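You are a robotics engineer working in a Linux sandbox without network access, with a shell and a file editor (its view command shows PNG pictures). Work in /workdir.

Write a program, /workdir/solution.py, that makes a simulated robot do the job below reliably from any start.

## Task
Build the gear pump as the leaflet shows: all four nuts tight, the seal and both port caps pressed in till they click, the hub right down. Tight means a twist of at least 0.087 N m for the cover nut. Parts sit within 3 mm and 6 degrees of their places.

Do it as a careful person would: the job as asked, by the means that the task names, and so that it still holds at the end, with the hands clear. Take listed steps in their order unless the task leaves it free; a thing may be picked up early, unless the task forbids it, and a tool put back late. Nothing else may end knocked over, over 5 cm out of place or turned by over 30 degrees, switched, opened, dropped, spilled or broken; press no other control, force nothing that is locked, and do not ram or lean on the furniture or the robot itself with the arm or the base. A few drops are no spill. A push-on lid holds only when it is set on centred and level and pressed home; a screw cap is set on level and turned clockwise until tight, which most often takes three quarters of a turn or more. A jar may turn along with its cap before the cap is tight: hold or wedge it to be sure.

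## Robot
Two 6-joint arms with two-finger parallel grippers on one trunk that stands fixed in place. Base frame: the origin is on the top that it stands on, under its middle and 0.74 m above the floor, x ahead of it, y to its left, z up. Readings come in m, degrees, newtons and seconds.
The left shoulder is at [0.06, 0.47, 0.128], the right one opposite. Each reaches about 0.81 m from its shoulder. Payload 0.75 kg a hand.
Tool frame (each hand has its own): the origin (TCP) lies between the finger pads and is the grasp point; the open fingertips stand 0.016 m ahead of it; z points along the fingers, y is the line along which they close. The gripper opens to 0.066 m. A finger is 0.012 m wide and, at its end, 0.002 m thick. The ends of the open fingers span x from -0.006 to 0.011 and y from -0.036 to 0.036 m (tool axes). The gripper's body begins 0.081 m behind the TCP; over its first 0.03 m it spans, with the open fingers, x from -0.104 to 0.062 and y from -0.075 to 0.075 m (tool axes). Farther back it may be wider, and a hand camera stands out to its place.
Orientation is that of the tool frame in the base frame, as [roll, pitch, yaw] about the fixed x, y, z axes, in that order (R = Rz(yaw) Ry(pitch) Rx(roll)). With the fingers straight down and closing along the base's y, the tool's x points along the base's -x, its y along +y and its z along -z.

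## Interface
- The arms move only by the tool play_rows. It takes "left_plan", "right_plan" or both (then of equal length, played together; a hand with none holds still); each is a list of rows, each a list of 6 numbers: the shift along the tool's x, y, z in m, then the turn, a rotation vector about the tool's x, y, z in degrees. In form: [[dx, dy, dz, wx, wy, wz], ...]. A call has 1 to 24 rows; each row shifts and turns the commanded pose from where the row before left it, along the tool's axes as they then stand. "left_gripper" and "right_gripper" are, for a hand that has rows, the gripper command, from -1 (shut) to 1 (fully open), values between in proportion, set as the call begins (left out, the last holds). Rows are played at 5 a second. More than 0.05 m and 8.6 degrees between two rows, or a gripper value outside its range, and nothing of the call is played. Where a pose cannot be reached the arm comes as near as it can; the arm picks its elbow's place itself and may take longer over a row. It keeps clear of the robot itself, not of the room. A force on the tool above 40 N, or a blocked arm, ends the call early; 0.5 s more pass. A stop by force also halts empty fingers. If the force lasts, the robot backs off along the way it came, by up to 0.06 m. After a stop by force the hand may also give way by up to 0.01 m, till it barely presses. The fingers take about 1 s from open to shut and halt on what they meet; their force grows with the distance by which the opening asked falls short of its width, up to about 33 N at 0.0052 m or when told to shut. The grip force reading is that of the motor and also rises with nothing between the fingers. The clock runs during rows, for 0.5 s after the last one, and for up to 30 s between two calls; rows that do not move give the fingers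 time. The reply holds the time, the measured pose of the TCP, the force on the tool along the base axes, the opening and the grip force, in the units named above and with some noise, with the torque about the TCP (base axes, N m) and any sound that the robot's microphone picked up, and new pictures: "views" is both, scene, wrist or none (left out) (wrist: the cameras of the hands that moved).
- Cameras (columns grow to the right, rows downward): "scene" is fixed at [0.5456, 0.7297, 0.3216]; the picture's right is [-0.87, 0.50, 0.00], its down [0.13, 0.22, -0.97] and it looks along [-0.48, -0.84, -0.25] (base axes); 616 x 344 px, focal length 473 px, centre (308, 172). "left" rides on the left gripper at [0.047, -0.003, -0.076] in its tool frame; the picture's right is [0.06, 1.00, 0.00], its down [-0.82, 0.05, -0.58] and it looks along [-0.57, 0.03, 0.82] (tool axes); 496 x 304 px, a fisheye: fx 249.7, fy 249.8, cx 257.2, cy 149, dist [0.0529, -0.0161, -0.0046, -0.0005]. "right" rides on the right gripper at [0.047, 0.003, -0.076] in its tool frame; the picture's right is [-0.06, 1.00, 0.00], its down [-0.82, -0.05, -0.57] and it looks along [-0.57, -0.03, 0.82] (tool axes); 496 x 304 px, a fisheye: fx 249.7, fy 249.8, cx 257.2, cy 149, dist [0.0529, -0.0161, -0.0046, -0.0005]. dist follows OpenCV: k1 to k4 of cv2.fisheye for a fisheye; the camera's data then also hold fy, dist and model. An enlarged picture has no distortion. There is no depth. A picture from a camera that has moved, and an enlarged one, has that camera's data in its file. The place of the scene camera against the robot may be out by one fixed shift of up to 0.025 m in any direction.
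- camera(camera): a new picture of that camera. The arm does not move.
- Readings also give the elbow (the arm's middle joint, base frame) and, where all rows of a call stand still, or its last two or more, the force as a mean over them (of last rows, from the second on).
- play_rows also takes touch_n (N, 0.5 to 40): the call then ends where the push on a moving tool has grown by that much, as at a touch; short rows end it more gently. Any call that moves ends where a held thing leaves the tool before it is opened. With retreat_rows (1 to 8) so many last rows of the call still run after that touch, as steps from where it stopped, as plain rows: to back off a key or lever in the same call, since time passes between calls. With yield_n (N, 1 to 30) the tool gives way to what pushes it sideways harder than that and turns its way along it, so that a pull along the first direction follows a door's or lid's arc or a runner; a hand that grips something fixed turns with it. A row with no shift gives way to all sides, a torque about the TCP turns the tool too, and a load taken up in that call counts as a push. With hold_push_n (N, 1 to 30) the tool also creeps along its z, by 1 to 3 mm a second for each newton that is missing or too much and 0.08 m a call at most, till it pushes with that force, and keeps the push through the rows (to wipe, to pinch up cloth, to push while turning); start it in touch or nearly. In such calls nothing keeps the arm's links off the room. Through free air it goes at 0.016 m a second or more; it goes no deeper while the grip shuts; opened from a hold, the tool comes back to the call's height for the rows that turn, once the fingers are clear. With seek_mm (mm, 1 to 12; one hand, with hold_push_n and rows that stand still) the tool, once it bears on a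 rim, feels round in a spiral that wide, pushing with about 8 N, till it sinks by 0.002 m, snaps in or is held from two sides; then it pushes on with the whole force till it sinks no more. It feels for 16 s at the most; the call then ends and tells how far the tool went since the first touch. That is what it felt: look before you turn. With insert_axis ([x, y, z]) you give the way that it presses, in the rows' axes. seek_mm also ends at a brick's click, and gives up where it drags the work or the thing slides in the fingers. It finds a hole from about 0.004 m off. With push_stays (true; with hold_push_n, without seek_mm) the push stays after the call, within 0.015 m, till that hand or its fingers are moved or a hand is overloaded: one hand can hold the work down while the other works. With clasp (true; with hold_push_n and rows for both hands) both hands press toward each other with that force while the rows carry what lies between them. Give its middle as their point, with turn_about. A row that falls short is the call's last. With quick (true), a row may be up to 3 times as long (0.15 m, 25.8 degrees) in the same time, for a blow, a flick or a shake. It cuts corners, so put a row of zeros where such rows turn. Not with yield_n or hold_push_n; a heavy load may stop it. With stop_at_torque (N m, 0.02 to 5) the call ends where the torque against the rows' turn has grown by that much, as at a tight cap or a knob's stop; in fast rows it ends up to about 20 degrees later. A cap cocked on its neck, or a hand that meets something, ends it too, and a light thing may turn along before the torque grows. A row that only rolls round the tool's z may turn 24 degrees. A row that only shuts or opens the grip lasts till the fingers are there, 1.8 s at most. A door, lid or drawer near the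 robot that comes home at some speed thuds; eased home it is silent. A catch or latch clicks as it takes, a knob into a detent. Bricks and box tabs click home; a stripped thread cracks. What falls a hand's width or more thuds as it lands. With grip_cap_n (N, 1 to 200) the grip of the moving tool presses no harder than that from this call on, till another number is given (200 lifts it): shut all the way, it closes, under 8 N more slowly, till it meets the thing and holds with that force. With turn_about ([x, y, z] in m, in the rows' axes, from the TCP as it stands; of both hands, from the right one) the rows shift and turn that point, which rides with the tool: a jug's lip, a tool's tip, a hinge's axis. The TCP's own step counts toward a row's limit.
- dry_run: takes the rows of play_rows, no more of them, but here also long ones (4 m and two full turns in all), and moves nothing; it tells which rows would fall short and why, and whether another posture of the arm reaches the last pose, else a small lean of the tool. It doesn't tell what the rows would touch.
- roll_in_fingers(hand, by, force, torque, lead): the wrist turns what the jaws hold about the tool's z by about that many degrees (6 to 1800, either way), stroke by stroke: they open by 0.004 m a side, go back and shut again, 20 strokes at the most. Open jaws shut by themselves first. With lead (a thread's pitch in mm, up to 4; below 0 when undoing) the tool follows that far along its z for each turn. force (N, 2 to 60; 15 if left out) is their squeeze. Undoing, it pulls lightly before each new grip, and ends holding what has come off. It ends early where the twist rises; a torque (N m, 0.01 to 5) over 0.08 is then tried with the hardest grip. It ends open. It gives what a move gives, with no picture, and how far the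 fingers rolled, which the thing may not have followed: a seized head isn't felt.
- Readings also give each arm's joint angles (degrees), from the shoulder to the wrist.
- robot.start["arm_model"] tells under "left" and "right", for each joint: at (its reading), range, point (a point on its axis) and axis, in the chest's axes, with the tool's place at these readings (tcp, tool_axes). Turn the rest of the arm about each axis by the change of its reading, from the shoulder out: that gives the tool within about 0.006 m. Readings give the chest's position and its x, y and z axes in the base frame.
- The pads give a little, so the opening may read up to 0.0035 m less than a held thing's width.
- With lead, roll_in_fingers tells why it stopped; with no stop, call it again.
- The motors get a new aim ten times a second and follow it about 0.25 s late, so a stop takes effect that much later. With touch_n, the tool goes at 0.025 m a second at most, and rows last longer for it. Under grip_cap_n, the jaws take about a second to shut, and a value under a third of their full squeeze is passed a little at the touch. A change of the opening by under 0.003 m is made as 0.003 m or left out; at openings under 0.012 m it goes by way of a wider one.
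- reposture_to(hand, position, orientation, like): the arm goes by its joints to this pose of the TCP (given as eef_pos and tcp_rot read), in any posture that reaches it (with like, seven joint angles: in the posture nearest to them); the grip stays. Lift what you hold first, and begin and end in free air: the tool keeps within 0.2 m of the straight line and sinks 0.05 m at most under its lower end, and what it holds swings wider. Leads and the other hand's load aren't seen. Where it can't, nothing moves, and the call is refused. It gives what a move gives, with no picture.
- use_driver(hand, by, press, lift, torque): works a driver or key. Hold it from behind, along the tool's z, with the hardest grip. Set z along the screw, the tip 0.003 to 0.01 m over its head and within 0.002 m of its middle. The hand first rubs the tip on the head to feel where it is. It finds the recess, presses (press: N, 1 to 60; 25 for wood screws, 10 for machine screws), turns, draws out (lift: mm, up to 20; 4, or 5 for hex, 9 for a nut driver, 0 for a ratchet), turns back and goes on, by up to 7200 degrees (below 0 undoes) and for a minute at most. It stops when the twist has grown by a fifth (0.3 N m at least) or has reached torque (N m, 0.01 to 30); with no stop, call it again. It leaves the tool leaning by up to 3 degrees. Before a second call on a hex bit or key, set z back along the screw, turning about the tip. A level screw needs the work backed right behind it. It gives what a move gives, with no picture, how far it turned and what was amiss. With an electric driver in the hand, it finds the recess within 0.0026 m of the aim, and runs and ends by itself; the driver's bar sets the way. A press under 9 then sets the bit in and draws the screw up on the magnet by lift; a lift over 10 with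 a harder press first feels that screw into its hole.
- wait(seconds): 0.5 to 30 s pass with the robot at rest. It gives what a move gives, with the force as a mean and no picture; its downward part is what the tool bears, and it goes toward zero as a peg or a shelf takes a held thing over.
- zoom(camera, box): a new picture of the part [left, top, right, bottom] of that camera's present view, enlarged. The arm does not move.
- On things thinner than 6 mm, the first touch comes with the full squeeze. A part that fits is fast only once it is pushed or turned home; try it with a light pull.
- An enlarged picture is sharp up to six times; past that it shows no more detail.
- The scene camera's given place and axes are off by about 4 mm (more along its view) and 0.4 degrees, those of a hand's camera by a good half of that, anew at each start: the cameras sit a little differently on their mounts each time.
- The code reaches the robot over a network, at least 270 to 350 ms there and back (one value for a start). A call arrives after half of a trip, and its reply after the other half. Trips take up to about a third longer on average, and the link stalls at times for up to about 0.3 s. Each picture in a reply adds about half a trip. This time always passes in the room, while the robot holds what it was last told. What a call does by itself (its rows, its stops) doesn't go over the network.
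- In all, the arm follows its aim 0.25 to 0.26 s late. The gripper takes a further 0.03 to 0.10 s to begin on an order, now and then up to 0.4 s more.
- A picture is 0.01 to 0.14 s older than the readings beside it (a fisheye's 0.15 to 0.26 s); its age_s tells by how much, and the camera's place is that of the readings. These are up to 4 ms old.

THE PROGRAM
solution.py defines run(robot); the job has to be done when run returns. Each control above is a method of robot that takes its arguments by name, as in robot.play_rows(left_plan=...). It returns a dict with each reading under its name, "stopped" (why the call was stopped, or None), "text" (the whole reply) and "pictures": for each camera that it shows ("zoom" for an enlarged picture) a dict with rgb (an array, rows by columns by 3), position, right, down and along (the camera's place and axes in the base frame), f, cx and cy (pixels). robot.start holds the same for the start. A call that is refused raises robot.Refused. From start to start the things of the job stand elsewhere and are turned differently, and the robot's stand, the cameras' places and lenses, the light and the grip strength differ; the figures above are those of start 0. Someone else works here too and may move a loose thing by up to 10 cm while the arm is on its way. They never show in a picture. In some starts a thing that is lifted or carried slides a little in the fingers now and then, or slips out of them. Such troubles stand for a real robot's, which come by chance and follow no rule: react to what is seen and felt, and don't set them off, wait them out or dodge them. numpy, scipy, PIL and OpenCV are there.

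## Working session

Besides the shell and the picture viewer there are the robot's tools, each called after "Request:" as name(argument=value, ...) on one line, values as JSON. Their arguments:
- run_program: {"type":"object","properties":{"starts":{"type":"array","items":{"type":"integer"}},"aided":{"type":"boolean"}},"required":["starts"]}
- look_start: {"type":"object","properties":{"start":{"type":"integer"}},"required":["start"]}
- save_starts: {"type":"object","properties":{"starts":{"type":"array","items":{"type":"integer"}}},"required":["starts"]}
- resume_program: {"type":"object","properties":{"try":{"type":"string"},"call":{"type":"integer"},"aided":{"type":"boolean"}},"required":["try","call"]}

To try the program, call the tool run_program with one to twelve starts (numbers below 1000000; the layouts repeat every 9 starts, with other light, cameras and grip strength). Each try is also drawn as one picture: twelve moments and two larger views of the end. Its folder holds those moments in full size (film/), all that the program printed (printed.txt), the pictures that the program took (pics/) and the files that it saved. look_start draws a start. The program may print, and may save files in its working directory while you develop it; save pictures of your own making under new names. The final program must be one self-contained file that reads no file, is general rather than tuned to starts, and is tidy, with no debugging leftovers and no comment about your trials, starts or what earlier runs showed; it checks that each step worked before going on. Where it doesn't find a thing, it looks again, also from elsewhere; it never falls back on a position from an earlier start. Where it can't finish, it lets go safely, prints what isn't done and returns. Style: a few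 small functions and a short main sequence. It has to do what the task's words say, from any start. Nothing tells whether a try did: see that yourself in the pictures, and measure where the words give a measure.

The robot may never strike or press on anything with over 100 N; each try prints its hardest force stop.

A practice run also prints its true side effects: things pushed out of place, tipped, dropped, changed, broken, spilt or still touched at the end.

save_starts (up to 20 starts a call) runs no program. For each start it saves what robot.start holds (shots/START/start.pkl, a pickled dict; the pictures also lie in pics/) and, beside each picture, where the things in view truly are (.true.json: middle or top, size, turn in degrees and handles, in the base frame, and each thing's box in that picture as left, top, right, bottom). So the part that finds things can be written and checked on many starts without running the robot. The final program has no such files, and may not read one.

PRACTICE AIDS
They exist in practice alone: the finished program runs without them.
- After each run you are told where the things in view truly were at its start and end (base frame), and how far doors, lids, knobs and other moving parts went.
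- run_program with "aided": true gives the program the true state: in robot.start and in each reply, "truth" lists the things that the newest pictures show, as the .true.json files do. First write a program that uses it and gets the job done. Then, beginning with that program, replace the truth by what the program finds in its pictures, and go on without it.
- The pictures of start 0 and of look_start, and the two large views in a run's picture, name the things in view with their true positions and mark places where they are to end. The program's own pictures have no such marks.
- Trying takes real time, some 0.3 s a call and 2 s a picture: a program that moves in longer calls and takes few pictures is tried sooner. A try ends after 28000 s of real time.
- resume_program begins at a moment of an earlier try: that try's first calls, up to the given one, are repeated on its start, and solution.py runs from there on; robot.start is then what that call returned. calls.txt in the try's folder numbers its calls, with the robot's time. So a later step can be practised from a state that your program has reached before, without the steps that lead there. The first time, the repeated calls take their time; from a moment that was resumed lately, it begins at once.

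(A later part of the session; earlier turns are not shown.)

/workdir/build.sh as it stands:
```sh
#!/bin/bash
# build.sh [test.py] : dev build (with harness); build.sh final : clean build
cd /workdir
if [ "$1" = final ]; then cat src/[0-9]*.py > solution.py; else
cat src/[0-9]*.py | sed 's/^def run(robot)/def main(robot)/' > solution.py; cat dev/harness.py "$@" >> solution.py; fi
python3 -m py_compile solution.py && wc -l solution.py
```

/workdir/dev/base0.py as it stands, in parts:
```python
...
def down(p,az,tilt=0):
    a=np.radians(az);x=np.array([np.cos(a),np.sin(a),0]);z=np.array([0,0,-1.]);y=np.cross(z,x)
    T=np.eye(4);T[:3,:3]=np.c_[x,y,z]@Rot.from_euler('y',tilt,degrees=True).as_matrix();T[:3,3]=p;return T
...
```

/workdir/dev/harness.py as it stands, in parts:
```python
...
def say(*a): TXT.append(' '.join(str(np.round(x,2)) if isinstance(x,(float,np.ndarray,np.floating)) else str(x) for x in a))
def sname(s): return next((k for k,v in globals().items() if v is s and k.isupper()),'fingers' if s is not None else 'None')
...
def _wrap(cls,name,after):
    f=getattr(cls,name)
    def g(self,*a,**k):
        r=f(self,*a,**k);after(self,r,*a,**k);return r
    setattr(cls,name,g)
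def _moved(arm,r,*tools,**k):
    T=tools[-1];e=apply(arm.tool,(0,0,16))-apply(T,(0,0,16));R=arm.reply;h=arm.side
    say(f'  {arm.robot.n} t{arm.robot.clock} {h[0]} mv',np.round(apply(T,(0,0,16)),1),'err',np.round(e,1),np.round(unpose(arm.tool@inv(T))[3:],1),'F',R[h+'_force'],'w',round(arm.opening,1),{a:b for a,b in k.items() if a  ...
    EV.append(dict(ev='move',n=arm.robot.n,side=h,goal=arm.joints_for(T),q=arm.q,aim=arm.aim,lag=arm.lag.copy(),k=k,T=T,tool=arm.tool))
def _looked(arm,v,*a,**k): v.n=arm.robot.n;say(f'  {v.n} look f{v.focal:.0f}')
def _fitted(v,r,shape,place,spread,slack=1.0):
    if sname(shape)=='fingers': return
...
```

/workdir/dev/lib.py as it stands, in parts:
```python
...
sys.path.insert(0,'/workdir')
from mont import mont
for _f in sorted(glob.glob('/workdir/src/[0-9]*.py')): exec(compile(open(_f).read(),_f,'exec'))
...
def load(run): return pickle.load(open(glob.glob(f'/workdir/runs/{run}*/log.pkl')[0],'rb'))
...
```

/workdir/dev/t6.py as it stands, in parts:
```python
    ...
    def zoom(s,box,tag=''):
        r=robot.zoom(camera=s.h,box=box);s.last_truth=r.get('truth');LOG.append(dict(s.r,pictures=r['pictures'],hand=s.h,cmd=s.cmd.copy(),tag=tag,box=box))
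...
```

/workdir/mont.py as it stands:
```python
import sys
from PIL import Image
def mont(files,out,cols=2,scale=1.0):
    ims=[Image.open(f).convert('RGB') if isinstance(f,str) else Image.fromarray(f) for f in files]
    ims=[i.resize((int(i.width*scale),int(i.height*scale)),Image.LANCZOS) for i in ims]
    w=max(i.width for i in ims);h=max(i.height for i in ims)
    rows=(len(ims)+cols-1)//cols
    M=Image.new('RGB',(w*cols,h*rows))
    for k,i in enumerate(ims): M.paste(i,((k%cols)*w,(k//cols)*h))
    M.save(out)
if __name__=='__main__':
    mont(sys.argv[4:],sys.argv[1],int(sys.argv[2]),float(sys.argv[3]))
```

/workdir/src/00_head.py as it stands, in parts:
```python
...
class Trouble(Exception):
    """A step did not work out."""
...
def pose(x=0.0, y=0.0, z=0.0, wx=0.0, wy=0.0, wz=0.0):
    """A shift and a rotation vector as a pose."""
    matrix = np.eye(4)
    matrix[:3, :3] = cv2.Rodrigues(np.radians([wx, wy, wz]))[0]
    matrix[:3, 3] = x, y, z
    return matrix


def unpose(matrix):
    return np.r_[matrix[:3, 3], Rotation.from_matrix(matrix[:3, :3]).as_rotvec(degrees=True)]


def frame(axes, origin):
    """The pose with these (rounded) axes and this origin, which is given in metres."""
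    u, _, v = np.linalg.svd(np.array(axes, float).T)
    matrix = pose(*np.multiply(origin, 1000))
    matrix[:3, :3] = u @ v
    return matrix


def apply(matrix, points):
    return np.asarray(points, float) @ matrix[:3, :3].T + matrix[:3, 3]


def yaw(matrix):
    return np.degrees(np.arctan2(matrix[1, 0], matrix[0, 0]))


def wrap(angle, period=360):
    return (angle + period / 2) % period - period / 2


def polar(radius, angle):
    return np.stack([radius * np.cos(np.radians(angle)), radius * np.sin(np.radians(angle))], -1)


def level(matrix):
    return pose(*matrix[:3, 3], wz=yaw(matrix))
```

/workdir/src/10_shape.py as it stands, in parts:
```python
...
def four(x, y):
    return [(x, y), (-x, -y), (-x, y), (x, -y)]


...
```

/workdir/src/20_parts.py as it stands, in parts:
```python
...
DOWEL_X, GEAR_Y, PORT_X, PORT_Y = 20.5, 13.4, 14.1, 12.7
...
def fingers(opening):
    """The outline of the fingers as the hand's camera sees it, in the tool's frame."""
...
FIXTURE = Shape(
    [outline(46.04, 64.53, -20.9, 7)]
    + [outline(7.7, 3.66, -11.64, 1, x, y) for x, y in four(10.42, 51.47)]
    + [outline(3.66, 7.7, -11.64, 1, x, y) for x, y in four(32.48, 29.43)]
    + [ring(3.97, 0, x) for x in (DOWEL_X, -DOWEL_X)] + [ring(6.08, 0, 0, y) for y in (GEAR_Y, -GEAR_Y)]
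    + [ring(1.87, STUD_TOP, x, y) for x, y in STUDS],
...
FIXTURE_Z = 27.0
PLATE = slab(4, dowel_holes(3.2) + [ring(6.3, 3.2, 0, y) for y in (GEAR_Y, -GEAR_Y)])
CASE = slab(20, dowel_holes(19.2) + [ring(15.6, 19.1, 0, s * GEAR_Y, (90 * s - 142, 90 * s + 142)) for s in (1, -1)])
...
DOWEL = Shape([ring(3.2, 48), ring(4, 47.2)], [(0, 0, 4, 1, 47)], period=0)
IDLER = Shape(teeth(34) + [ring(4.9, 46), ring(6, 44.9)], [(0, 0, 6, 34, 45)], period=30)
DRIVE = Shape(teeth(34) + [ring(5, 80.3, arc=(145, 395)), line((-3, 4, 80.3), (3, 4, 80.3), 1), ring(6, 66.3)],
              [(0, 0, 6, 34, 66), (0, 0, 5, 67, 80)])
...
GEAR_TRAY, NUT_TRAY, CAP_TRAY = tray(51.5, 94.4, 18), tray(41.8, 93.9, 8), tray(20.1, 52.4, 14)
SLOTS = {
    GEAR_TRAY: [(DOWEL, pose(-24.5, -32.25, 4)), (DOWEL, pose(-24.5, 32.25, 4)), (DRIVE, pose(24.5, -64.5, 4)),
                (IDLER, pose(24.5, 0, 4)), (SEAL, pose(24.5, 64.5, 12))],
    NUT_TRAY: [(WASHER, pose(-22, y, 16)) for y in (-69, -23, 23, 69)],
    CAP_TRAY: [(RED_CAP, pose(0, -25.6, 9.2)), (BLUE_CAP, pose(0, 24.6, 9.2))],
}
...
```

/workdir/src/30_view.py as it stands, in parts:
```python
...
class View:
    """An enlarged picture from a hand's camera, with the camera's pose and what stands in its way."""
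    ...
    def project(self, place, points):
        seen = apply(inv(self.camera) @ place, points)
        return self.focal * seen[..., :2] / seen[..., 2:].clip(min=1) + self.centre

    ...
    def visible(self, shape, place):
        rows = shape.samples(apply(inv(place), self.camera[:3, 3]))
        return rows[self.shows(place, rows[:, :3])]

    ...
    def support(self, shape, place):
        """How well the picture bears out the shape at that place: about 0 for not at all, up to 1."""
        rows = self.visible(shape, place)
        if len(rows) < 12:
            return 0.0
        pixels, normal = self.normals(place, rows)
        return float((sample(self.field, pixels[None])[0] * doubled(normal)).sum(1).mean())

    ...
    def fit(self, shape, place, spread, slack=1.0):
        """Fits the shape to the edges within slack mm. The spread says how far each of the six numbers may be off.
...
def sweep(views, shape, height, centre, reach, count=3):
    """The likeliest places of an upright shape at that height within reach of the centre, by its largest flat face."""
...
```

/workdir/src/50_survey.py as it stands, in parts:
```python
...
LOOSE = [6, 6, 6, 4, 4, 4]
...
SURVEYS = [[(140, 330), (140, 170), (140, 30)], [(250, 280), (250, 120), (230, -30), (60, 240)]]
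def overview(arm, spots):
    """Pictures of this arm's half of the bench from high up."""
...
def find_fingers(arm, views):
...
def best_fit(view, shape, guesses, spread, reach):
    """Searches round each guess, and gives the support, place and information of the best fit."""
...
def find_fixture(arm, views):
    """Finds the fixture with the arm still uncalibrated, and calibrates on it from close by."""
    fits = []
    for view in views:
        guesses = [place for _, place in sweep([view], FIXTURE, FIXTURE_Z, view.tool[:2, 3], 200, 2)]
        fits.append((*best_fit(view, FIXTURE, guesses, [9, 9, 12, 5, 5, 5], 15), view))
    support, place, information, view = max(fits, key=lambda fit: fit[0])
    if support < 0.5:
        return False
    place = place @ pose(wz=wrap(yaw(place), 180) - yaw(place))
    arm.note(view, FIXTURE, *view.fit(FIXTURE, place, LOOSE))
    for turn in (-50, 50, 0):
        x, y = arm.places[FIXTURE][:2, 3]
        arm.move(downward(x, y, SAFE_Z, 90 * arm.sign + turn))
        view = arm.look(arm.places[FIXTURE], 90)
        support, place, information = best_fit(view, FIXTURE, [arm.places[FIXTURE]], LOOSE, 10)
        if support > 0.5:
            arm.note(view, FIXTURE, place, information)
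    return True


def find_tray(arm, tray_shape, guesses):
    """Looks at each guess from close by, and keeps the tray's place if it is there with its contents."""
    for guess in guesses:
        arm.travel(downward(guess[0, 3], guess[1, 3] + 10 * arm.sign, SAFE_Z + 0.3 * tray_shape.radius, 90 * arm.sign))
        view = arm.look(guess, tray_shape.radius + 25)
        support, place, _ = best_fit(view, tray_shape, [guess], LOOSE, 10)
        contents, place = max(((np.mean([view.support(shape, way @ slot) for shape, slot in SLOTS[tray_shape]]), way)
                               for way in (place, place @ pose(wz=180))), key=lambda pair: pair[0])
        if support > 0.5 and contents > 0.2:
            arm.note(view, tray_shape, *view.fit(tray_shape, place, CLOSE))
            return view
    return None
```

```bash
cd /workdir && cat > src/40_arm.py <<'E'
# ---------------------------------------------------------------- moving

TIP = 16.0
OPEN = 66.0
SAFE_Z = 120.0
STIFFNESS = np.array([0.75, 5.3, 4.3, 0.2, 1.2, 0.2])
LAG = np.array([[-0.3, -1.7, -0.9, 0.1, 0.0, -0.3], [0.3, -0.35, -0.3, 0.1, 0.0, 0.35]])
RUN_UP = np.array([0.6, 0.8, 1.0, 0.0, -1.8, 1.5])
JOINTS = [0, 1, 3, 4, 5, 6]


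def downward(x, y, z, azimuth):
    """The tool pointing down with its fingertips at that point and its x axis at that azimuth."""
    return pose(x, y, z + TIP, wz=azimuth) @ pose(wx=180)


class Arm:
    """One arm. Its readings are corrected by a calibration, and its commands allow for the joints' lag."""

    def __init__(self, robot, side):
        self.robot, self.side = robot, side
        self.sign = 1 if side == "left" else -1
        start = robot.start
        model, chest = start["arm_model"][side], frame(start["chest axes"], start["chest position"])
        self.q = self.goal = self.aim = self.rest = np.array(model["at"])[JOINTS]
        self.limits = np.array(model["range"])[JOINTS]
        self.pivots = apply(chest, np.array(model["point"])[JOINTS] * 1000)
        self.axes = np.array(model["axis"])[JOINTS] @ chest[:3, :3].T
        self.axes /= norm(self.axes, axis=1)[:, None]
        self.rest_tool = chest @ frame(model["tool_axes"], model["tcp"])
        self.lens = {key: value for key, value in start["pictures"][side].items() if key != "rgb"}
        camera = frame([self.lens[axis] for axis in ("right", "down", "along")], self.lens["position"])
        self.given_mount = self.mount = inv(self.rest_tool) @ camera
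        self.offset, self.lift = np.zeros(6), 0.0
        self.way, self.trim = np.zeros(6, int), np.zeros(6)
        self.sightings, self.places = [], {}
        self.read(start)

    def forward(self, q):
        """The tool's pose at these joint angles, and its change with each of them."""
        chain, axes, pivots = np.eye(4), [], []
        for axis, pivot, angle in zip(self.axes, self.pivots, q - self.rest):
            axes.append(chain[:3, :3] @ axis)
            pivots.append(apply(chain, pivot))
            chain = chain @ pose(*pivot, *axis * angle) @ pose(*-pivot)
        tool = chain @ self.rest_tool
        return tool, np.vstack([np.radians(np.cross(axes, tool[:3, 3] - pivots)).T, np.transpose(axes)])

    def inverse(self, tool, q):
        q = np.array(q, float)
        for _ in range(40):
            now, slopes = self.forward(q)
            step = np.linalg.lstsq(slopes, np.r_[tool[:3, 3] - now[:3, 3], unpose(tool @ inv(now))[3:]], rcond=1e-4)[0]
            q += step / max(1, abs(step).max() / 25)
            if abs(step).max() < 1e-3:
                break
        q[5] = wrap(q[5])
        return q

    def joints_for(self, tool):
        return self.inverse(pose(z=-self.lift) @ tool, self.q + self.offset) - self.offset

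    def true_pose(self, q):
        return pose(z=self.lift) @ self.forward(q + self.offset)[0]

    @property
    def tool(self):
        return self.true_pose(self.q)

    def lag(self, q):
        """How far the command has to lead each joint, going the way it last went."""
        reach = norm((self.forward(q)[0][:3, 3] - self.pivots[1])[:2])
        return LAG[self.way, range(6)] * [1, reach / 490, 1, 1, 1, 1] + self.trim

    def read(self, reply):
        self.reply = reply
        turn = Rotation.from_euler("xyz", reply[f"{self.side}_tcp_rot"], degrees=True).as_matrix()
        angles = np.array(reply[f"{self.side}_joint angles"])[JOINTS]
        self.q = self.inverse(frame(turn.T, reply[f"{self.side}_eef_pos"]), angles)
        self.opening = 1000 * reply[f"{self.side}_gripper_width"]

    def resync(self):
        """Makes the robot's own command a known one again, where the tool now is."""
        self.goal, self.way = self.q, np.zeros(6, int)
        self.aim = self.q + self.lag(self.q) * [0, 1, 1, 0, 0, 0]
        tool = self.forward(self.aim)[0]
        self.read(self.robot.reposture_to(
            hand=self.side, position=(tool[:3, 3] / 1000).tolist(), like=np.insert(self.aim, 2, 0).tolist(),
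            orientation=Rotation.from_matrix(tool[:3, :3]).as_euler("xyz", degrees=True).tolist()))

    def play(self, aims, opening=None, **options):
        """Plays one row to each of these commanded joint angles."""
        if opening is not None:
            options[f"{self.side}_gripper"] = float(np.clip(2 * opening / OPEN - 1, -1, 1))
        for first in range(0, len(aims), 24):
            tools = [self.forward(q)[0] for q in [self.aim, *aims[first:first + 24]]]
            rows = [(unpose(inv(a) @ b) / [1000, 1000, 1000, 1, 1, 1]).tolist() for a, b in zip(tools, tools[1:])]
            self.read(self.robot.play_rows(**{f"{self.side}_plan": rows}, **options))
            self.aim = aims[first:first + 24][-1]
            reason = self.reply["stopped"]
            if reason:
                self.resync()
                raise Trouble(f"the {self.side} arm was stopped: {reason}")

    def grip(self, opening, **options):
        self.play([self.aim], opening, **options)

    def course(self, end, pace):
        """The commands that take the tool on a straight line to these joint angles, easing in and out."""
        start, self.goal = self.goal, end
        self.way = np.where(abs(end - start) > 0.15, end > start, self.way)
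        a, b = self.forward(start)[0], self.forward(end)[0]
        turn = max(norm(unpose(inv(a) @ b)[3:]), abs(end[5] - start[5]) + abs(end[0] - start[0]))
        count = int(np.ceil(1.35 * max(norm(b[:3, 3] - a[:3, 3]) / pace, turn / 8))) + 1
        time = np.arange(1, count + 1) / count
        aims = []
        for share in time - 0.3 * np.sin(2 * np.pi * time) / (2 * np.pi):
            q = start + share * (end - start)
            tool = self.forward(q)[0]
            tool[:3, 3] = a[:3, 3] + share * (b[:3, 3] - a[:3, 3])
            q = self.inverse(tool, q)
            aims.append(q + self.lag(q))
        return aims

    def move(self, *tools, pace=30.0, push=0.0, opening=None):
        """Goes through these poses at pace mm a row, and at the last presses down with push newtons."""
        aims = [aim for tool in tools for aim in self.course(self.joints_for(tool), pace)]
        give = np.degrees(self.forward(self.goal)[1][2]) / 1000 / STIFFNESS
        aims += [aims[-1] - force * give for force in np.linspace(0, push, 1 + int(push / 3))]
        self.play(aims, opening)

    def miss(self, tool, hang=0.0):
        """How far the point that hangs that far below the fingertips is from its place at this pose."""
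        return apply(self.tool - tool, (0, 0, TIP + hang))

    def arrive(self, tool, hang=0.0, tolerance=0.7):
        """Comes down to the pose with every joint moving the same way each time, till it is met closely."""
        goal = self.joints_for(tool)
        for attempt in range(6):
            aims = self.course(goal - RUN_UP, 15) + self.course(goal, 2.5)
            self.play(aims + aims[-1:])
            miss = self.miss(tool, hang)
            if norm(miss * (1, 1, 0.5)) < tolerance * (1 + attempt / 5):
                break
            self.trim += 0.6 * (goal - self.q).clip(-0.8, 0.8)

    def travel(self, tool, hang=0.0, opening=None):
        """Goes up, across in front of the trunk and down. What the hand holds hangs that far below the fingertips."""
        height = SAFE_Z + TIP + hang
        here, there = [pose(z=max(height - end[2, 3], 0)) @ end for end in (self.tool, tool)]
        stops = [here] if here[2, 3] > self.tool[2, 3] + 1 else []
        back, front = sorted((here, there), key=lambda end: end[0, 3])
        if back[0, 3] < 100 and front[0, 3] - back[0, 3] > 40:
            stops.append(pose(x=0.8 * (front[0, 3] - back[0, 3])) @ back)
        if there[2, 3] > tool[2, 3] + 1:
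            stops.append(there)
        self.move(*stops, tool, opening=opening)

    def look(self, place, radius, screens=()):
        """An enlarged picture of what lies within radius mm of that place."""
        seen = inv(self.tool @ self.mount) @ place[:, 3]
        half = min(radius / seen[2], 0.7)
        corners = np.array([seen[:2] / seen[2] + np.multiply(side, half) for side in four(1, 1)])
        lens = self.lens
        matrix = np.array([[lens["f"], 0, lens["cx"]], [0, lens["fy"], lens["cy"]], [0, 0, 1]])
        pixels = cv2.fisheye.distortPoints(corners[None], matrix, np.array(lens["dist"], float))[0]
        low, high = np.sort(pixels, 0)[1].clip(0, (470, 280)), np.sort(pixels, 0)[2].clip(24, (496, 304))
        picture = self.robot.zoom(camera=self.side, box=[int(v) for v in (*low, *high)])["pictures"]["zoom"]
        return self.update(View(picture, self.q, fingers(self.opening)[1], screens))

    def update(self, view):
        """Places a view's camera by the present calibration."""
        view.tool = self.true_pose(view.q)
        view.camera = view.tool @ self.mount
        return view

    def note(self, view, shape, place, information):
        """Keeps a sighting of a fixed thing (of the fingers, if the shape is None) and calibrates anew."""
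        variance = inv(information + 1e-4 * np.eye(6)) + np.diag(np.square([0.15, 0.15, 0.2, 0.12, 0.12, 0.08]))
        self.sightings.append((view.q, shape, inv(view.camera) @ place, np.linalg.cholesky(inv(variance)).T))
        if shape:
            self.places.setdefault(shape, level(place))
        self.calibrate()

    def calibrate(self):
        """Finds the joints' offsets, the camera's mount and the fixed things' places that explain all sightings."""
        things = list(self.places)
        heights = [FIXTURE_Z if shape is FIXTURE else 0 for shape in things]

        def misfit(x):
            self.offset, self.mount, self.lift = x[:6], self.given_mount @ pose(*x[6:12]), x[12]
            spots = x[13:].reshape(-1, 4)
            self.places = {shape: pose(*spot[:3], wz=spot[3]) for shape, spot in zip(things, spots)}
            rows = [x[:13] / np.repeat([3, 2.5, 0.3, 4], [6, 3, 3, 1]), (spots[:, 2] - heights) / 0.7]
            for q, shape, seen, weight in self.sightings:
                expected = inv(self.true_pose(q)) @ self.places[shape] if shape else np.eye(4)
                rows.append(weight @ unpose(inv(self.mount @ seen) @ expected))
            return np.concatenate(rows)

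        guess = [self.offset, unpose(inv(self.given_mount) @ self.mount), [self.lift]]
        x = np.concatenate(guess + [[*place[:3, 3], yaw(place)] for place in self.places.values()])
        for _ in range(2):
            rest = misfit(x)
            slopes = np.stack([misfit(x + step) - rest for step in 0.01 * np.eye(len(x))], 1) / 0.01
            step = np.zeros(len(x))
            for robust in (0, 0.25, 0.25, 0.25):
                weighted = slopes.T / np.sqrt(1 + robust * (rest + slopes @ step) ** 2)
                step = -np.linalg.solve(weighted @ slopes, weighted @ rest)
            x = x + step
        self.misfit = misfit(x)


E
sed -i '/least_squares/d' src/00_head.py
sed -i 's/^from mont import mont/from mont import mont\nfrom scipy.optimize import least_squares/' dev/lib.py
cat > dev/s2.py <<'E'
exec(open('/workdir/dev/lib.py').read())
L=load('011');R={e['n']:e for e in L['log']}
class Rb: start=L['start']
for side,lo,hi in(('right',0,100),('left',100,999)):
    arm=Arm(Rb,side);V={}
    for e in L['log']:
        if not lo<e['n']<hi: continue
        if e['call']=='zoom': V[e['n']]=arm.update(View(e['r']['pictures']['zoom'],arm.q,fingers(arm.opening)[1],()))
        else: arm.read(e['r'])
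    find_fingers(arm,list(V.values())[:3])
    for e in L['ev']:
        if e['ev']!='fit' or e['n'] not in V: continue
        v=arm.update(V[e['n']]);S=globals()[e['shape']];P=v.camera@inv(e['camera'])@e['place']
        if v.support(S,P)<0.66 or e['slack']==1 and e['shape']=='FIXTURE' or e['slack']!=1 and e['shape']!='FIXTURE': continue
        t=time.time();arm.note(v,S,*v.fit(S,P,LOOSE));print(e['n'],e['shape'],arm.offset,round(arm.lift,1),unpose(arm.places[FIXTURE]),round(time.time()-t,2))
    print(arm.misfit[13+len(arm.places):].reshape(-1,6));print({k.radius.round():unpose(v) for k,v in arm.places.items()},unpose(inv(arm.given_mount)@arm.mount))
E
python3 dev/s2.py
```

```text
5 FIXTURE [ 0.    0.21  0.11 -2.   -1.71  0.03] -0.6 [121.18  11.46  27.02   0.     0.     0.49] 0.03
7 FIXTURE [ 0.    0.14 -2.06 -1.92  0.69  0.95] -10.7 [123.59  11.51  27.2    0.     0.    -0.63] 0.04
9 FIXTURE [ 0.    0.44 -1.34 -2.02 -0.54  1.07] -4.3 [125.62  14.38  27.12   0.     0.    -0.73] 0.05
11 FIXTURE [ 0.    0.37 -1.23 -1.79 -0.73  0.9 ] -4.2 [123.84  14.75  27.11   0.     0.    -0.59] 0.06
13 FIXTURE [ 0.    0.34 -1.24 -1.82 -0.71  0.88] -4.5 [124.    14.72  27.12   0.     0.    -0.58] 0.06
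15 GEAR_TRAY [ 0.    0.44 -1.34 -1.83 -0.7   0.85] -3.4 [124.14  15.09  27.91   0.     0.    -0.55] 0.07
20 CAP_TRAY [ 0.    0.4  -1.34 -1.82 -0.68  0.86] -3.4 [124.05  15.03  28.12   0.     0.    -0.56] 0.09
[[-1.    0.02  0.31 -0.13 -0.96 -0.31]
 [-0.95  0.12 -0.12 -0.44 -0.96 -0.12]
 [-1.02  0.01  0.1  -0.29 -1.   -0.18]
 [ 0.    0.64 -4.97  0.31  0.38 -0.52]
 [-0.05 -0.33 -1.23 -0.22  0.42  0.31]
 [-3.15 -0.13  0.39 -0.46 -2.61 -0.44]
 [ 2.64 -0.    0.08 -0.07  2.16  0.36]
 [ 0.14  0.01  0.57  0.69 -0.84  0.17]
 [ 0.   -0.    0.5   0.48  0.07 -0.11]
 [ 0.   -0.    0.1   3.83  2.4   0.2 ]]
{np.float64(75.0): array([124.05,  15.03,  28.12,   0.  ,   0.  ,  -0.56]), np.float64(104.0): array([  51.56, -209.82,   -0.7 ,    0.  ,    0.  ,   -0.58]), np.float64(54.0): array([254.46,  13.99,  -0.15,   0.  ,   0.  ,  -0.65])} [ 1.81  2.16  0.18  0.32 -0.31  0.08]
105 FIXTURE [-0.    0.32  0.31  3.06  0.13 -0.08] -0.1 [107.54  10.09  27.     0.     0.     0.01] 0.03
107 FIXTURE [-0.   -0.21 -0.57  3.1   1.64 -0.76] -6.6 [104.28  13.    27.16   0.     0.    -0.88] 0.04
109 FIXTURE [ 0.   -0.02 -0.37  3.03  0.8  -0.89] -4.0 [104.48  10.32  27.11   0.     0.    -1.12] 0.05
111 FIXTURE [ 0.    0.12 -0.25  3.02  0.51 -0.91] -2.2 [105.27   9.68  27.06   0.     0.    -1.09] 0.06
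113 FIXTURE [ 0.    0.12 -0.24  3.02  0.48 -0.9 ] -2.0 [105.35   9.62  27.06   0.     0.    -1.09] 0.07
117 NUT_TRAY [-0.    0.23 -0.34  3.    0.5  -0.93] -0.9 [105.49   9.23  27.86   0.     0.    -1.12] 0.07
119 CAP_TRAY [-0.    0.15 -0.29  3.01  0.51 -0.91] -0.5 [105.4    9.43  28.66   0.     0.    -1.1 ] 0.09
[[-0.86 -0.08  0.18 -0.15 -1.39 -0.18]
 [-0.73 -0.08  0.08 -0.22 -1.38 -0.19]
 [-0.88 -0.09 -0.04  0.02 -1.16 -0.31]
 [-0.   -0.6  -3.35 -0.46  0.26 -1.33]
 [-0.48  0.17 -0.34 -0.37  0.75  0.33]
 [ 3.2  -0.41 -0.8   0.79  0.31  0.14]
 [-1.18  0.24  1.04 -0.02 -2.69  0.06]
 [-0.25  0.42  0.15  0.2  -0.09  0.27]
 [-0.   -0.    0.41  0.2  -0.06  0.01]
 [-0.01  0.01  0.4  -2.89 -2.28 -0.07]]
{np.float64(75.0): array([105.4 ,   9.43,  28.66,   0.  ,   0.  ,  -1.1 ]), np.float64(100.0): array([139.19, 232.66,  -0.45,   0.  ,   0.  ,  -1.09]), np.float64(54.0): array([235.57,   6.9 ,  -0.7 ,   0.  ,   0.  ,  -1.16])} [ 0.85  2.04  0.29  0.54 -0.06  0.08]
```

```bash
cd /workdir && python3 - <<'E'
import json,glob
for s in range(9):
    T={}
    for f in glob.glob(f'shots/{s}/pics/*.true.json'):
        for t in json.load(open(f))['things']: T[(t['name'],tuple(t['centre']))]=t
    print(s,' | '.join(f"{t['name'].split()[-1]} {round(t['centre'][0]*1e3)},{round(t['centre'][1]*1e3)},{round(t['centre'][2]*1e3)} y{t['yaw']:.0f}"+(f" t{t['tilt']}" if t['tilt'] else '') for k,t in sorted(T.items()) if t['name'] not in('thick washer','dowel pin','drive gear','idler gear')))
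E
ls runs/011_start1/pics | head -30; ls runs/00[3-9]*/pics | wc -l
```

```text
0 hub 55,271,11 y113 | nut 155,273,13 y91 | nut 158,177,13 y84 | nut 180,223,13 y81 | cover 63,146,10 y99 | case 265,-132,10 y88 | plate 170,-299,18 y90 | plate 175,-166,18 y93
1 hub 79,271,11 y116 | nut 139,173,13 y98 t180 | nut 158,243,13 y88 | nut 167,217,21 y90 | cover -26,144,10 y88 | case 290,-146,10 y102 | plate 169,-169,18 y88 | plate 174,-298,18 y89
2 hub 74,294,11 y80 | nut 157,235,13 y83 | nut 171,281,13 y104 | nut 177,192,13 y92 | nut 182,308,13 y89 | cover -14,212,10 y118 | case 267,-210,10 y97 | plate 164,-168,18 y85 | plate 170,-299,18 y90
3 hub 81,215,11 y98 | nut 157,167,13 y80 | nut 166,232,13 y-20 t180 | nut 171,247,13 y-34 t90 | cover -39,118,10 y65 | case 248,-118,10 y99 | plate 157,-184,17 y89 t17 | plate 170,-299,18 y90
4 hub 33,282,11 y89 | nut 167,171,21 y90 | nut 167,309,21 y90 | nut 175,277,13 y70 | nut 181,230,13 y84 | cover 2,153,10 y67 | case 269,-94,10 y111 | plate 169,-305,18 y87 | plate 170,-171,18 y90
5 hub 1,334,11 y100 | nut 158,178,13 y104 | nut 158,259,13 y84 | nut 172,230,13 y78 | cover 12,148,10 y69 | case 274,-197,10 y96 | plate 170,-299,18 y90 | plate 179,-170,18 y92
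6 nut 153,295,13 y90 | nut 160,231,13 y98 | nut 167,171,21 y90 | nut 181,283,13 y95 | cover 57,164,10 y92 | case 297,-101,10 y95 | plate 170,-171,18 y90 | plate 176,-303,18 y96
7 hub 74,269,11 y90 | nut 154,213,13 y88 | nut 175,184,13 y105 | nut 178,241,13 y91 | cover -6,215,10 y106 | case 257,-138,10 y75 | plate 162,-295,18 y92 | plate 170,-171,18 y90
8 hub 66,318,11 y60 | nut 167,171,21 y90 | nut 169,233,13 y88 | nut 172,277,13 y92 | cover 14,181,10 y92 | case 260,-227,10 y63 | plate 167,-169,18 y92 | plate 170,-299,18 y90
000_left.json
000_left.png
000_right.json
000_right.png
000_scene.json
000_scene.png
004_zoom.json
004_zoom.png
006_zoom.json
006_zoom.png
009_zoom.json
009_zoom.png
012_zoom.json
012_zoom.png
015_zoom.json
015_zoom.png
017_zoom.json
017_zoom.png
020_zoom.json
020_zoom.png
022_zoom.json
022_zoom.png
026_zoom.json
026_zoom.png
131_zoom.json
131_zoom.png
133_zoom.json
133_zoom.png
135_zoom.json
135_zoom.png
281
```

```bash
cd /workdir && cat mont.py && python3 - <<'E'
exec(open('/workdir/dev/lib.py').read())
L=load('011');P={e['n']:e['r']['pictures']['zoom']['rgb'] for e in L['log'] if e['call']=='zoom'}
from PIL import Image
Image.fromarray(np.vstack([np.hstack([cv2.resize(P[n],(400,400),interpolation=cv2.INTER_AREA) for n in r]) for r in([5,13,15],[103,117,119])])).save('/tmp/a.png')
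E
```

```text
import sys
from PIL import Image
def mont(files,out,cols=2,scale=1.0):
    ims=[Image.open(f).convert('RGB') if isinstance(f,str) else Image.fromarray(f) for f in files]
    ims=[i.resize((int(i.width*scale),int(i.height*scale)),Image.LANCZOS) for i in ims]
    w=max(i.width for i in ims);h=max(i.height for i in ims)
    rows=(len(ims)+cols-1)//cols
    M=Image.new('RGB',(w*cols,h*rows))
    for k,i in enumerate(ims): M.paste(i,((k%cols)*w,(k//cols)*h))
    M.save(out)
if __name__=='__main__':
    mont(sys.argv[4:],sys.argv[1],int(sys.argv[2]),float(sys.argv[3]))
```

View /tmp/a.png

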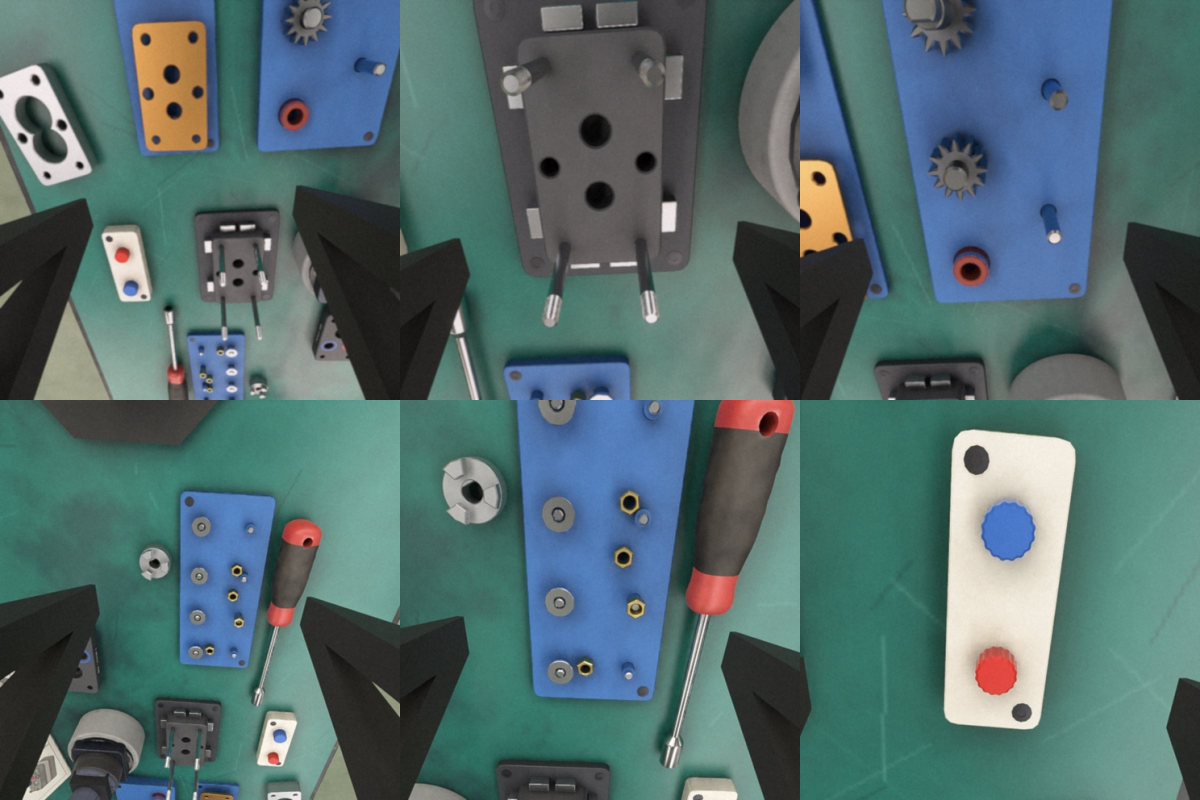

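```bash
cd /workdir && python3 - <<'E'
import re
s=open('src/50_survey.py').read()
s=s.replace("arm.travel(downward(guess[0, 3], guess[1, 3] + 10 * arm.sign, SAFE_Z + 0.3 * tray_shape.radius, 90 * arm.sign))",
"back = arm.sign * (tray_shape.radius - 35)\n        arm.travel(downward(guess[0, 3], guess[1, 3] + back, SAFE_Z + 0.3 * tray_shape.radius, 90 * arm.sign))")
s=s.replace("""    for turn in (-50, 50, 0):
        x, y = arm.places[FIXTURE][:2, 3]
        arm.move(downward(x, y, SAFE_Z, 90 * arm.sign + turn))
""","""    for turn in (-40, 40, 0):
        arm.move(downward(*arm.places[FIXTURE][:2, 3], SAFE_Z - 10, 90 * arm.sign + turn) @ pose(x=25))
""")
open('src/50_survey.py','w').write(s)
h=open('dev/harness.py').read()
a=h.index('def _moved');b=h.index('def _looked')
h=h[:a]+'''def _rep(arm,tag,T,k):
    e=arm.miss(T);R=arm.reply;h=arm.side
    say(f'  {arm.robot.n} t{arm.robot.clock} {h[0]} {tag}',np.round(apply(T,(0,0,16)),1),'err',np.round(e,1),np.round(unpose(arm.tool@inv(T))[3:],1),'F',R[h+'_force'],'w',round(arm.opening,1),{a:b for a,b in k.items() if a in('push',)} or '')
    EV.append(dict(ev='move',tag=tag,n=arm.robot.n,side=h,goal=arm.goal,q=arm.q,aim=arm.aim,way=arm.way,k=k,T=T,tool=arm.tool))
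def _moved(arm,r,*tools,**k): _rep(arm,'mv',tools[-1],k)
def _arrived(arm,r,tool,*a,**k): _rep(arm,'ARR',tool,k)
def _gripped(arm,r,o,**k): say(f'  {arm.robot.n} grip {o:.1f} -> w {arm.opening:.1f} f',arm.reply[arm.side+'_grasp_force'],np.round(apply(arm.tool,(0,0,16)),1))
_wrap(Arm,'arrive',_arrived);_wrap(Arm,'grip',_gripped)
'''+h[b:]
h=h.replace("def _looked(arm,v,*a,**k): v.n=arm.robot.n;say(f'  {v.n} look f{v.focal:.0f}')","def _looked(arm,v,*a,**k):\n    v.n=arm.robot.n;say(f'  {v.n} look f{v.focal:.0f}');EV.append(dict(ev='look',n=v.n,side=arm.side,camera=v.camera,tool=v.tool,q=v.q,opening=arm.opening,at=a[0],screens=[(sname(s),p) for s,p in v.screens]))")
open('dev/harness.py','w').write(h)
E
cat >> dev/lib.py <<'E'
def views(L):
    R={e['n']:e for e in L['log']};V={}
    for e in L['ev']:
        if e['ev']=='look':
            v=View(R[e['n']]['r']['pictures']['zoom'],e['q'],fingers(e['opening'])[1],[(globals()[s],p) for s,p in e['screens']]);v.camera,v.tool,v.at,v.opening,v.n=e['camera'],e['tool'],e['at'],e['opening'],e['n'];V[e['n']]=v
    return V
def fits(L,n): return [e for e in L['ev'] if e['ev']=='fit' and e['n']==n]
def sheet(L,ns,cols=4,size=300,out='/tmp/a.png',dots=True):
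    V=views(L);ims=[]
    for n in ns:
        v=V[n];im=cv2.resize(v.rgb,(size,size),interpolation=cv2.INTER_AREA);k=size/v.rgb.shape[0]
        last={}
        for e in fits(L,n): last[e['shape']]=e
        for e,col in zip(last.values() if dots else (),[(255,0,255),(0,255,255),(255,255,0)]*3):
            for u in (v.project(e['place'],v.visible(globals()[e['shape']],e['place'])[:,:3])+.5)*k: im[int(u[1]),int(u[0])]=col
        cv2.putText(im,str(n),(3,14),0,.5,(255,255,0),1);ims.append(im)
    mont(ims,out,cols)
E
cat > dev/u2.py <<'E'
PAD_X=2.0
@dataclass
class Part:
    name:str
    shape:Shape
    width:float
    tips:float
def grasp(part,place,az): return downward(*place[:2,3],place[2,3]+part.tips,az)@pose(x=-PAD_X)
def mid(part,place): return place@pose(z=part.shape.top/2)
def pick(arm,part,guess,az=None):
    say('PICK',part.name);S=part.shape;flat=part.width>50
    azi=lambda p:(90*arm.sign+(wrap(yaw(p),180) if flat else 0))
    arm.travel(pose(z=S.top-part.tips+25)@grasp(part,guess,azi(guess)),opening=OPEN)
    R=max(S.radius,S.top/2)+12
    v=arm.look(mid(part,guess),R)
    sup,place,_=best_fit(v,S,[guess],[3,3,0.3,0.2,0.2,8],6)
    if sup<0.4: raise Trouble('not there')
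    tool=grasp(part,place,azi(place))
    arm.grip(min(part.width+14,OPEN))
    arm.arrive(pose(z=S.top+3-part.tips)@tool,tolerance=1.0)
    arm.move(tool,pace=3)
    v=arm.look(mid(part,place),R);v.fit(S,place,[1,1,0.3,0.2,0.2,3])
    arm.grip(0)
    held=inv(arm.tool)@place;say('held',unpose(pose(wx=180)@held))
    h=pose(wx=180)@held;u=unpose(h);held=pose(wx=180)@pose(h[0,3],0,h[2,3])@pose(wy=np.degrees(np.arctan2(h[0,2],h[2,2])))@pose(wz=90*round(yaw(h)/90) if flat else yaw(h))
    say('held',unpose(pose(wx=180)@held))
    v=arm.look(mid(part,arm.tool@held),R);v.fit(S,arm.tool@held,[1,1,0.5,1,1,3])
    arm.move(pose(z=25)@tool,pace=4)
    v=arm.look(mid(part,arm.tool@held),R);v.fit(S,arm.tool@held,[1,1,0.5,1,1,3])
    return held
def insert(arm,part,held,seat,mouth,stop,stack,push=0):
    say('INSERT',part.name);S=part.shape;R=max(S.radius,S.top/2)+12
    at=lambda h,dx=0,dy=0:pose(dx,dy,h)@seat@inv(held)
    arm.travel(at(max(mouth+15,30)),part.tips)
    v=arm.look(mid(part,arm.tool@held),R);v.fit(S,arm.tool@held,[1,1,0.5,1,1,3])
    v=arm.look(arm.places[FIXTURE],90,stack+[(S,arm.tool@held)]);v.fit(FIXTURE,arm.places[FIXTURE],[1,1,1,.3,.3,.5],1.5)
    for dx,dy in [(0,0)]+list(polar(1.3,np.array([0,120,240,60,180,300]))):
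        arm.arrive(at(mouth+2,dx,dy),part.tips)
        arm.move(at(mouth-6,dx,dy),pace=1.5)
        if arm.miss(at(mouth-6))[2]<2: break
        arm.look(mid(part,arm.tool@held),R)
        arm.move(at(mouth+4),pace=4)
    else: raise Trouble('no')
    h=mouth-6
    while h>stop:
        h=max(h-10,stop);arm.move(at(h),pace=2.5)
    if push: arm.move(at(stop),push=push)
    say('part at',unpose(inv(arm.places[FIXTURE])@arm.tool@held))
    arm.look(mid(part,arm.tool@held),R)
    if push: arm.move(arm.tool)
    arm.grip(min(part.width+8,OPEN))
    arm.move(pose(z=SAFE_Z-10+16-at(0)[2,3])@at(0),pace=10)
    arm.move(downward(*arm.places[FIXTURE][:2,3],SAFE_Z-10,90*arm.sign)@pose(x=25),opening=OPEN)
    v=arm.look(arm.places[FIXTURE],80,stack);p,_=v.fit(S,seat,[.3,.3,3,1,1,3],2);say('seen',unpose(inv(arm.places[FIXTURE])@p))
    stack.append((S,seat));v.screens=stack;v.fit(FIXTURE,arm.places[FIXTURE],[1,1,1,.3,.3,.5],1.5)
def main(robot):
    arm=Arm(robot,'right');arm.resync()
    vs=overview(arm,SURVEYS[0]);print(find_fingers(arm,vs),find_fixture(arm,vs));vs=[arm.update(v) for v in vs]
    find_tray(arm,GEAR_TRAY,[p for s,p in sweep(vs,GEAR_TRAY,0,(130,-190),230,2)]);vs=[arm.update(v) for v in vs]
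    pl=sweep(vs,PLATE,16,(170,-200),200,3);ca=sweep(vs,CASE,0,(170,-200),200,3)
    say([(round(s,2),unpose(p).round()) for s,p in pl],[(round(s,2),unpose(p).round()) for s,p in ca])
    F=arm.places[FIXTURE];G=arm.places[GEAR_TRAY];sl=SLOTS[GEAR_TRAY];stack=[]
    dowel,plate,case,drive,idler=Part('dowel',DOWEL,8,32),Part('plate',PLATE,56,-1),Part('case',CASE,56,4),Part('drive',DRIVE,12,48),Part('idler',IDLER,12,36)
    def turned(seat,held,per): # keep the natural azimuth
        d=wrap(-90-yaw(seat@inv(held)));return seat@pose(wz=d if per==0 else per*round(d/per))
    for k in(0,1):
        held=pick(arm,dowel,G@sl[k][1]);insert(arm,dowel,held,turned(F@pose((-1)**k*DOWEL_X,0,-10),held,0),10,0,stack,10)
    held=pick(arm,plate,pl[0][1]);insert(arm,plate,held,turned(F,held,180),63,2,stack)
    held=pick(arm,case,ca[0][1]);insert(arm,case,held,turned(F@pose(z=4),held,180),59,0,stack,5)
    held=pick(arm,drive,G@sl[2][1]);seat=turned(F@pose(0,-GEAR_Y,-10),held,30);insert(arm,drive,held,seat,20,0,stack,5)
    held=pick(arm,idler,G@sl[3][1]);insert(arm,idler,held,turned(F@pose(0,GEAR_Y,-10,wz=15),held,30),20,5,stack)
    held=pick(arm,plate,pl[1][1]);insert(arm,plate,held,turned(F@pose(z=24),held,180),47,2,stack)
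    arm.travel(downward(300,-430,200,-90))
E
./build.sh dev/u2.py
```

```text
768 solution.py
```

Request:
run_program(starts=[0])

```text
start 0: the program ran to its end; ended at 471 s after 224 calls; force stops 0; side effects: none; picture: runs/012_start0/film.png
truly, at the start (base frame, m): drive gear middle [0.069, -0.275, 0.045], turned 90.0 degrees; idler gear middle [0.069, -0.21, 0.027], turned 90.0 degrees; dowel pin middle [0.02, -0.242, 0.028], turned 90.0 degrees; wear plate middle [0.17, -0.299, 0.018], turned 90.0 degrees; dowel pin middle [0.02, -0.178, 0.028], turned 90.0 degrees; wear plate middle [0.175, -0.166, 0.018], turned 93.0 degrees; thick washer middle [0.123, 0.171, 0.018], turned 90.0 degrees; thick washer middle [0.123, 0.217, 0.018], turned 90.0 degrees; thick washer middle [0.123, 0.263, 0.018], turned 90.0 degrees; thick washer middle [0.123, 0.309, 0.018], turned 90.0 degrees; gear case middle [0.265, -0.132, 0.01], turned 88.0 degrees; front cover middle [0.063, 0.146, 0.01], turned 99.0 degrees; coupling hub middle [0.055, 0.271, 0.011], turned 113.0 degrees; cover nut middle [0.158, 0.177, 0.013], turned 84.0 degrees; cover nut middle [0.18, 0.223, 0.013], turned 81.0 degrees; cover nut middle [0.155, 0.273, 0.013], turned 91.0 degrees
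truly, at the end (base frame, m): drive gear middle [0.115, 0.002, 0.062], turned 90.0 degrees; idler gear middle [0.115, 0.029, 0.044], turned 75.0 degrees; dowel pin middle [0.135, 0.016, 0.04], turned 89.0 degrees; wear plate middle [0.115, 0.016, 0.032], turned 90.0 degrees; dowel pin middle [0.094, 0.016, 0.04], turned 90.0 degrees; wear plate middle [0.115, 0.016, 0.056], turned 90.0 degrees; thick washer middle [0.123, 0.171, 0.018], turned 90.0 degrees; thick washer middle [0.123, 0.217, 0.018], turned 90.0 degrees; thick washer middle [0.123, 0.263, 0.018], turned 90.0 degrees; thick washer middle [0.123, 0.309, 0.018], turned 90.0 degrees; gear case middle [0.115, 0.016, 0.044], turned 90.0 degrees; front cover middle [0.063, 0.146, 0.01], turned 99.0 degrees; coupling hub middle [0.055, 0.271, 0.011], turned 113.0 degrees; cover nut middle [0.158, 0.177, 0.013], turned 84.0 degrees; cover nut middle [0.18, 0.223, 0.013], turned 81.0 degrees; cover nut middle [0.155, 0.273, 0.013], turned 91.0 degrees
True True
calls 224 clock 471.3 real 454
```

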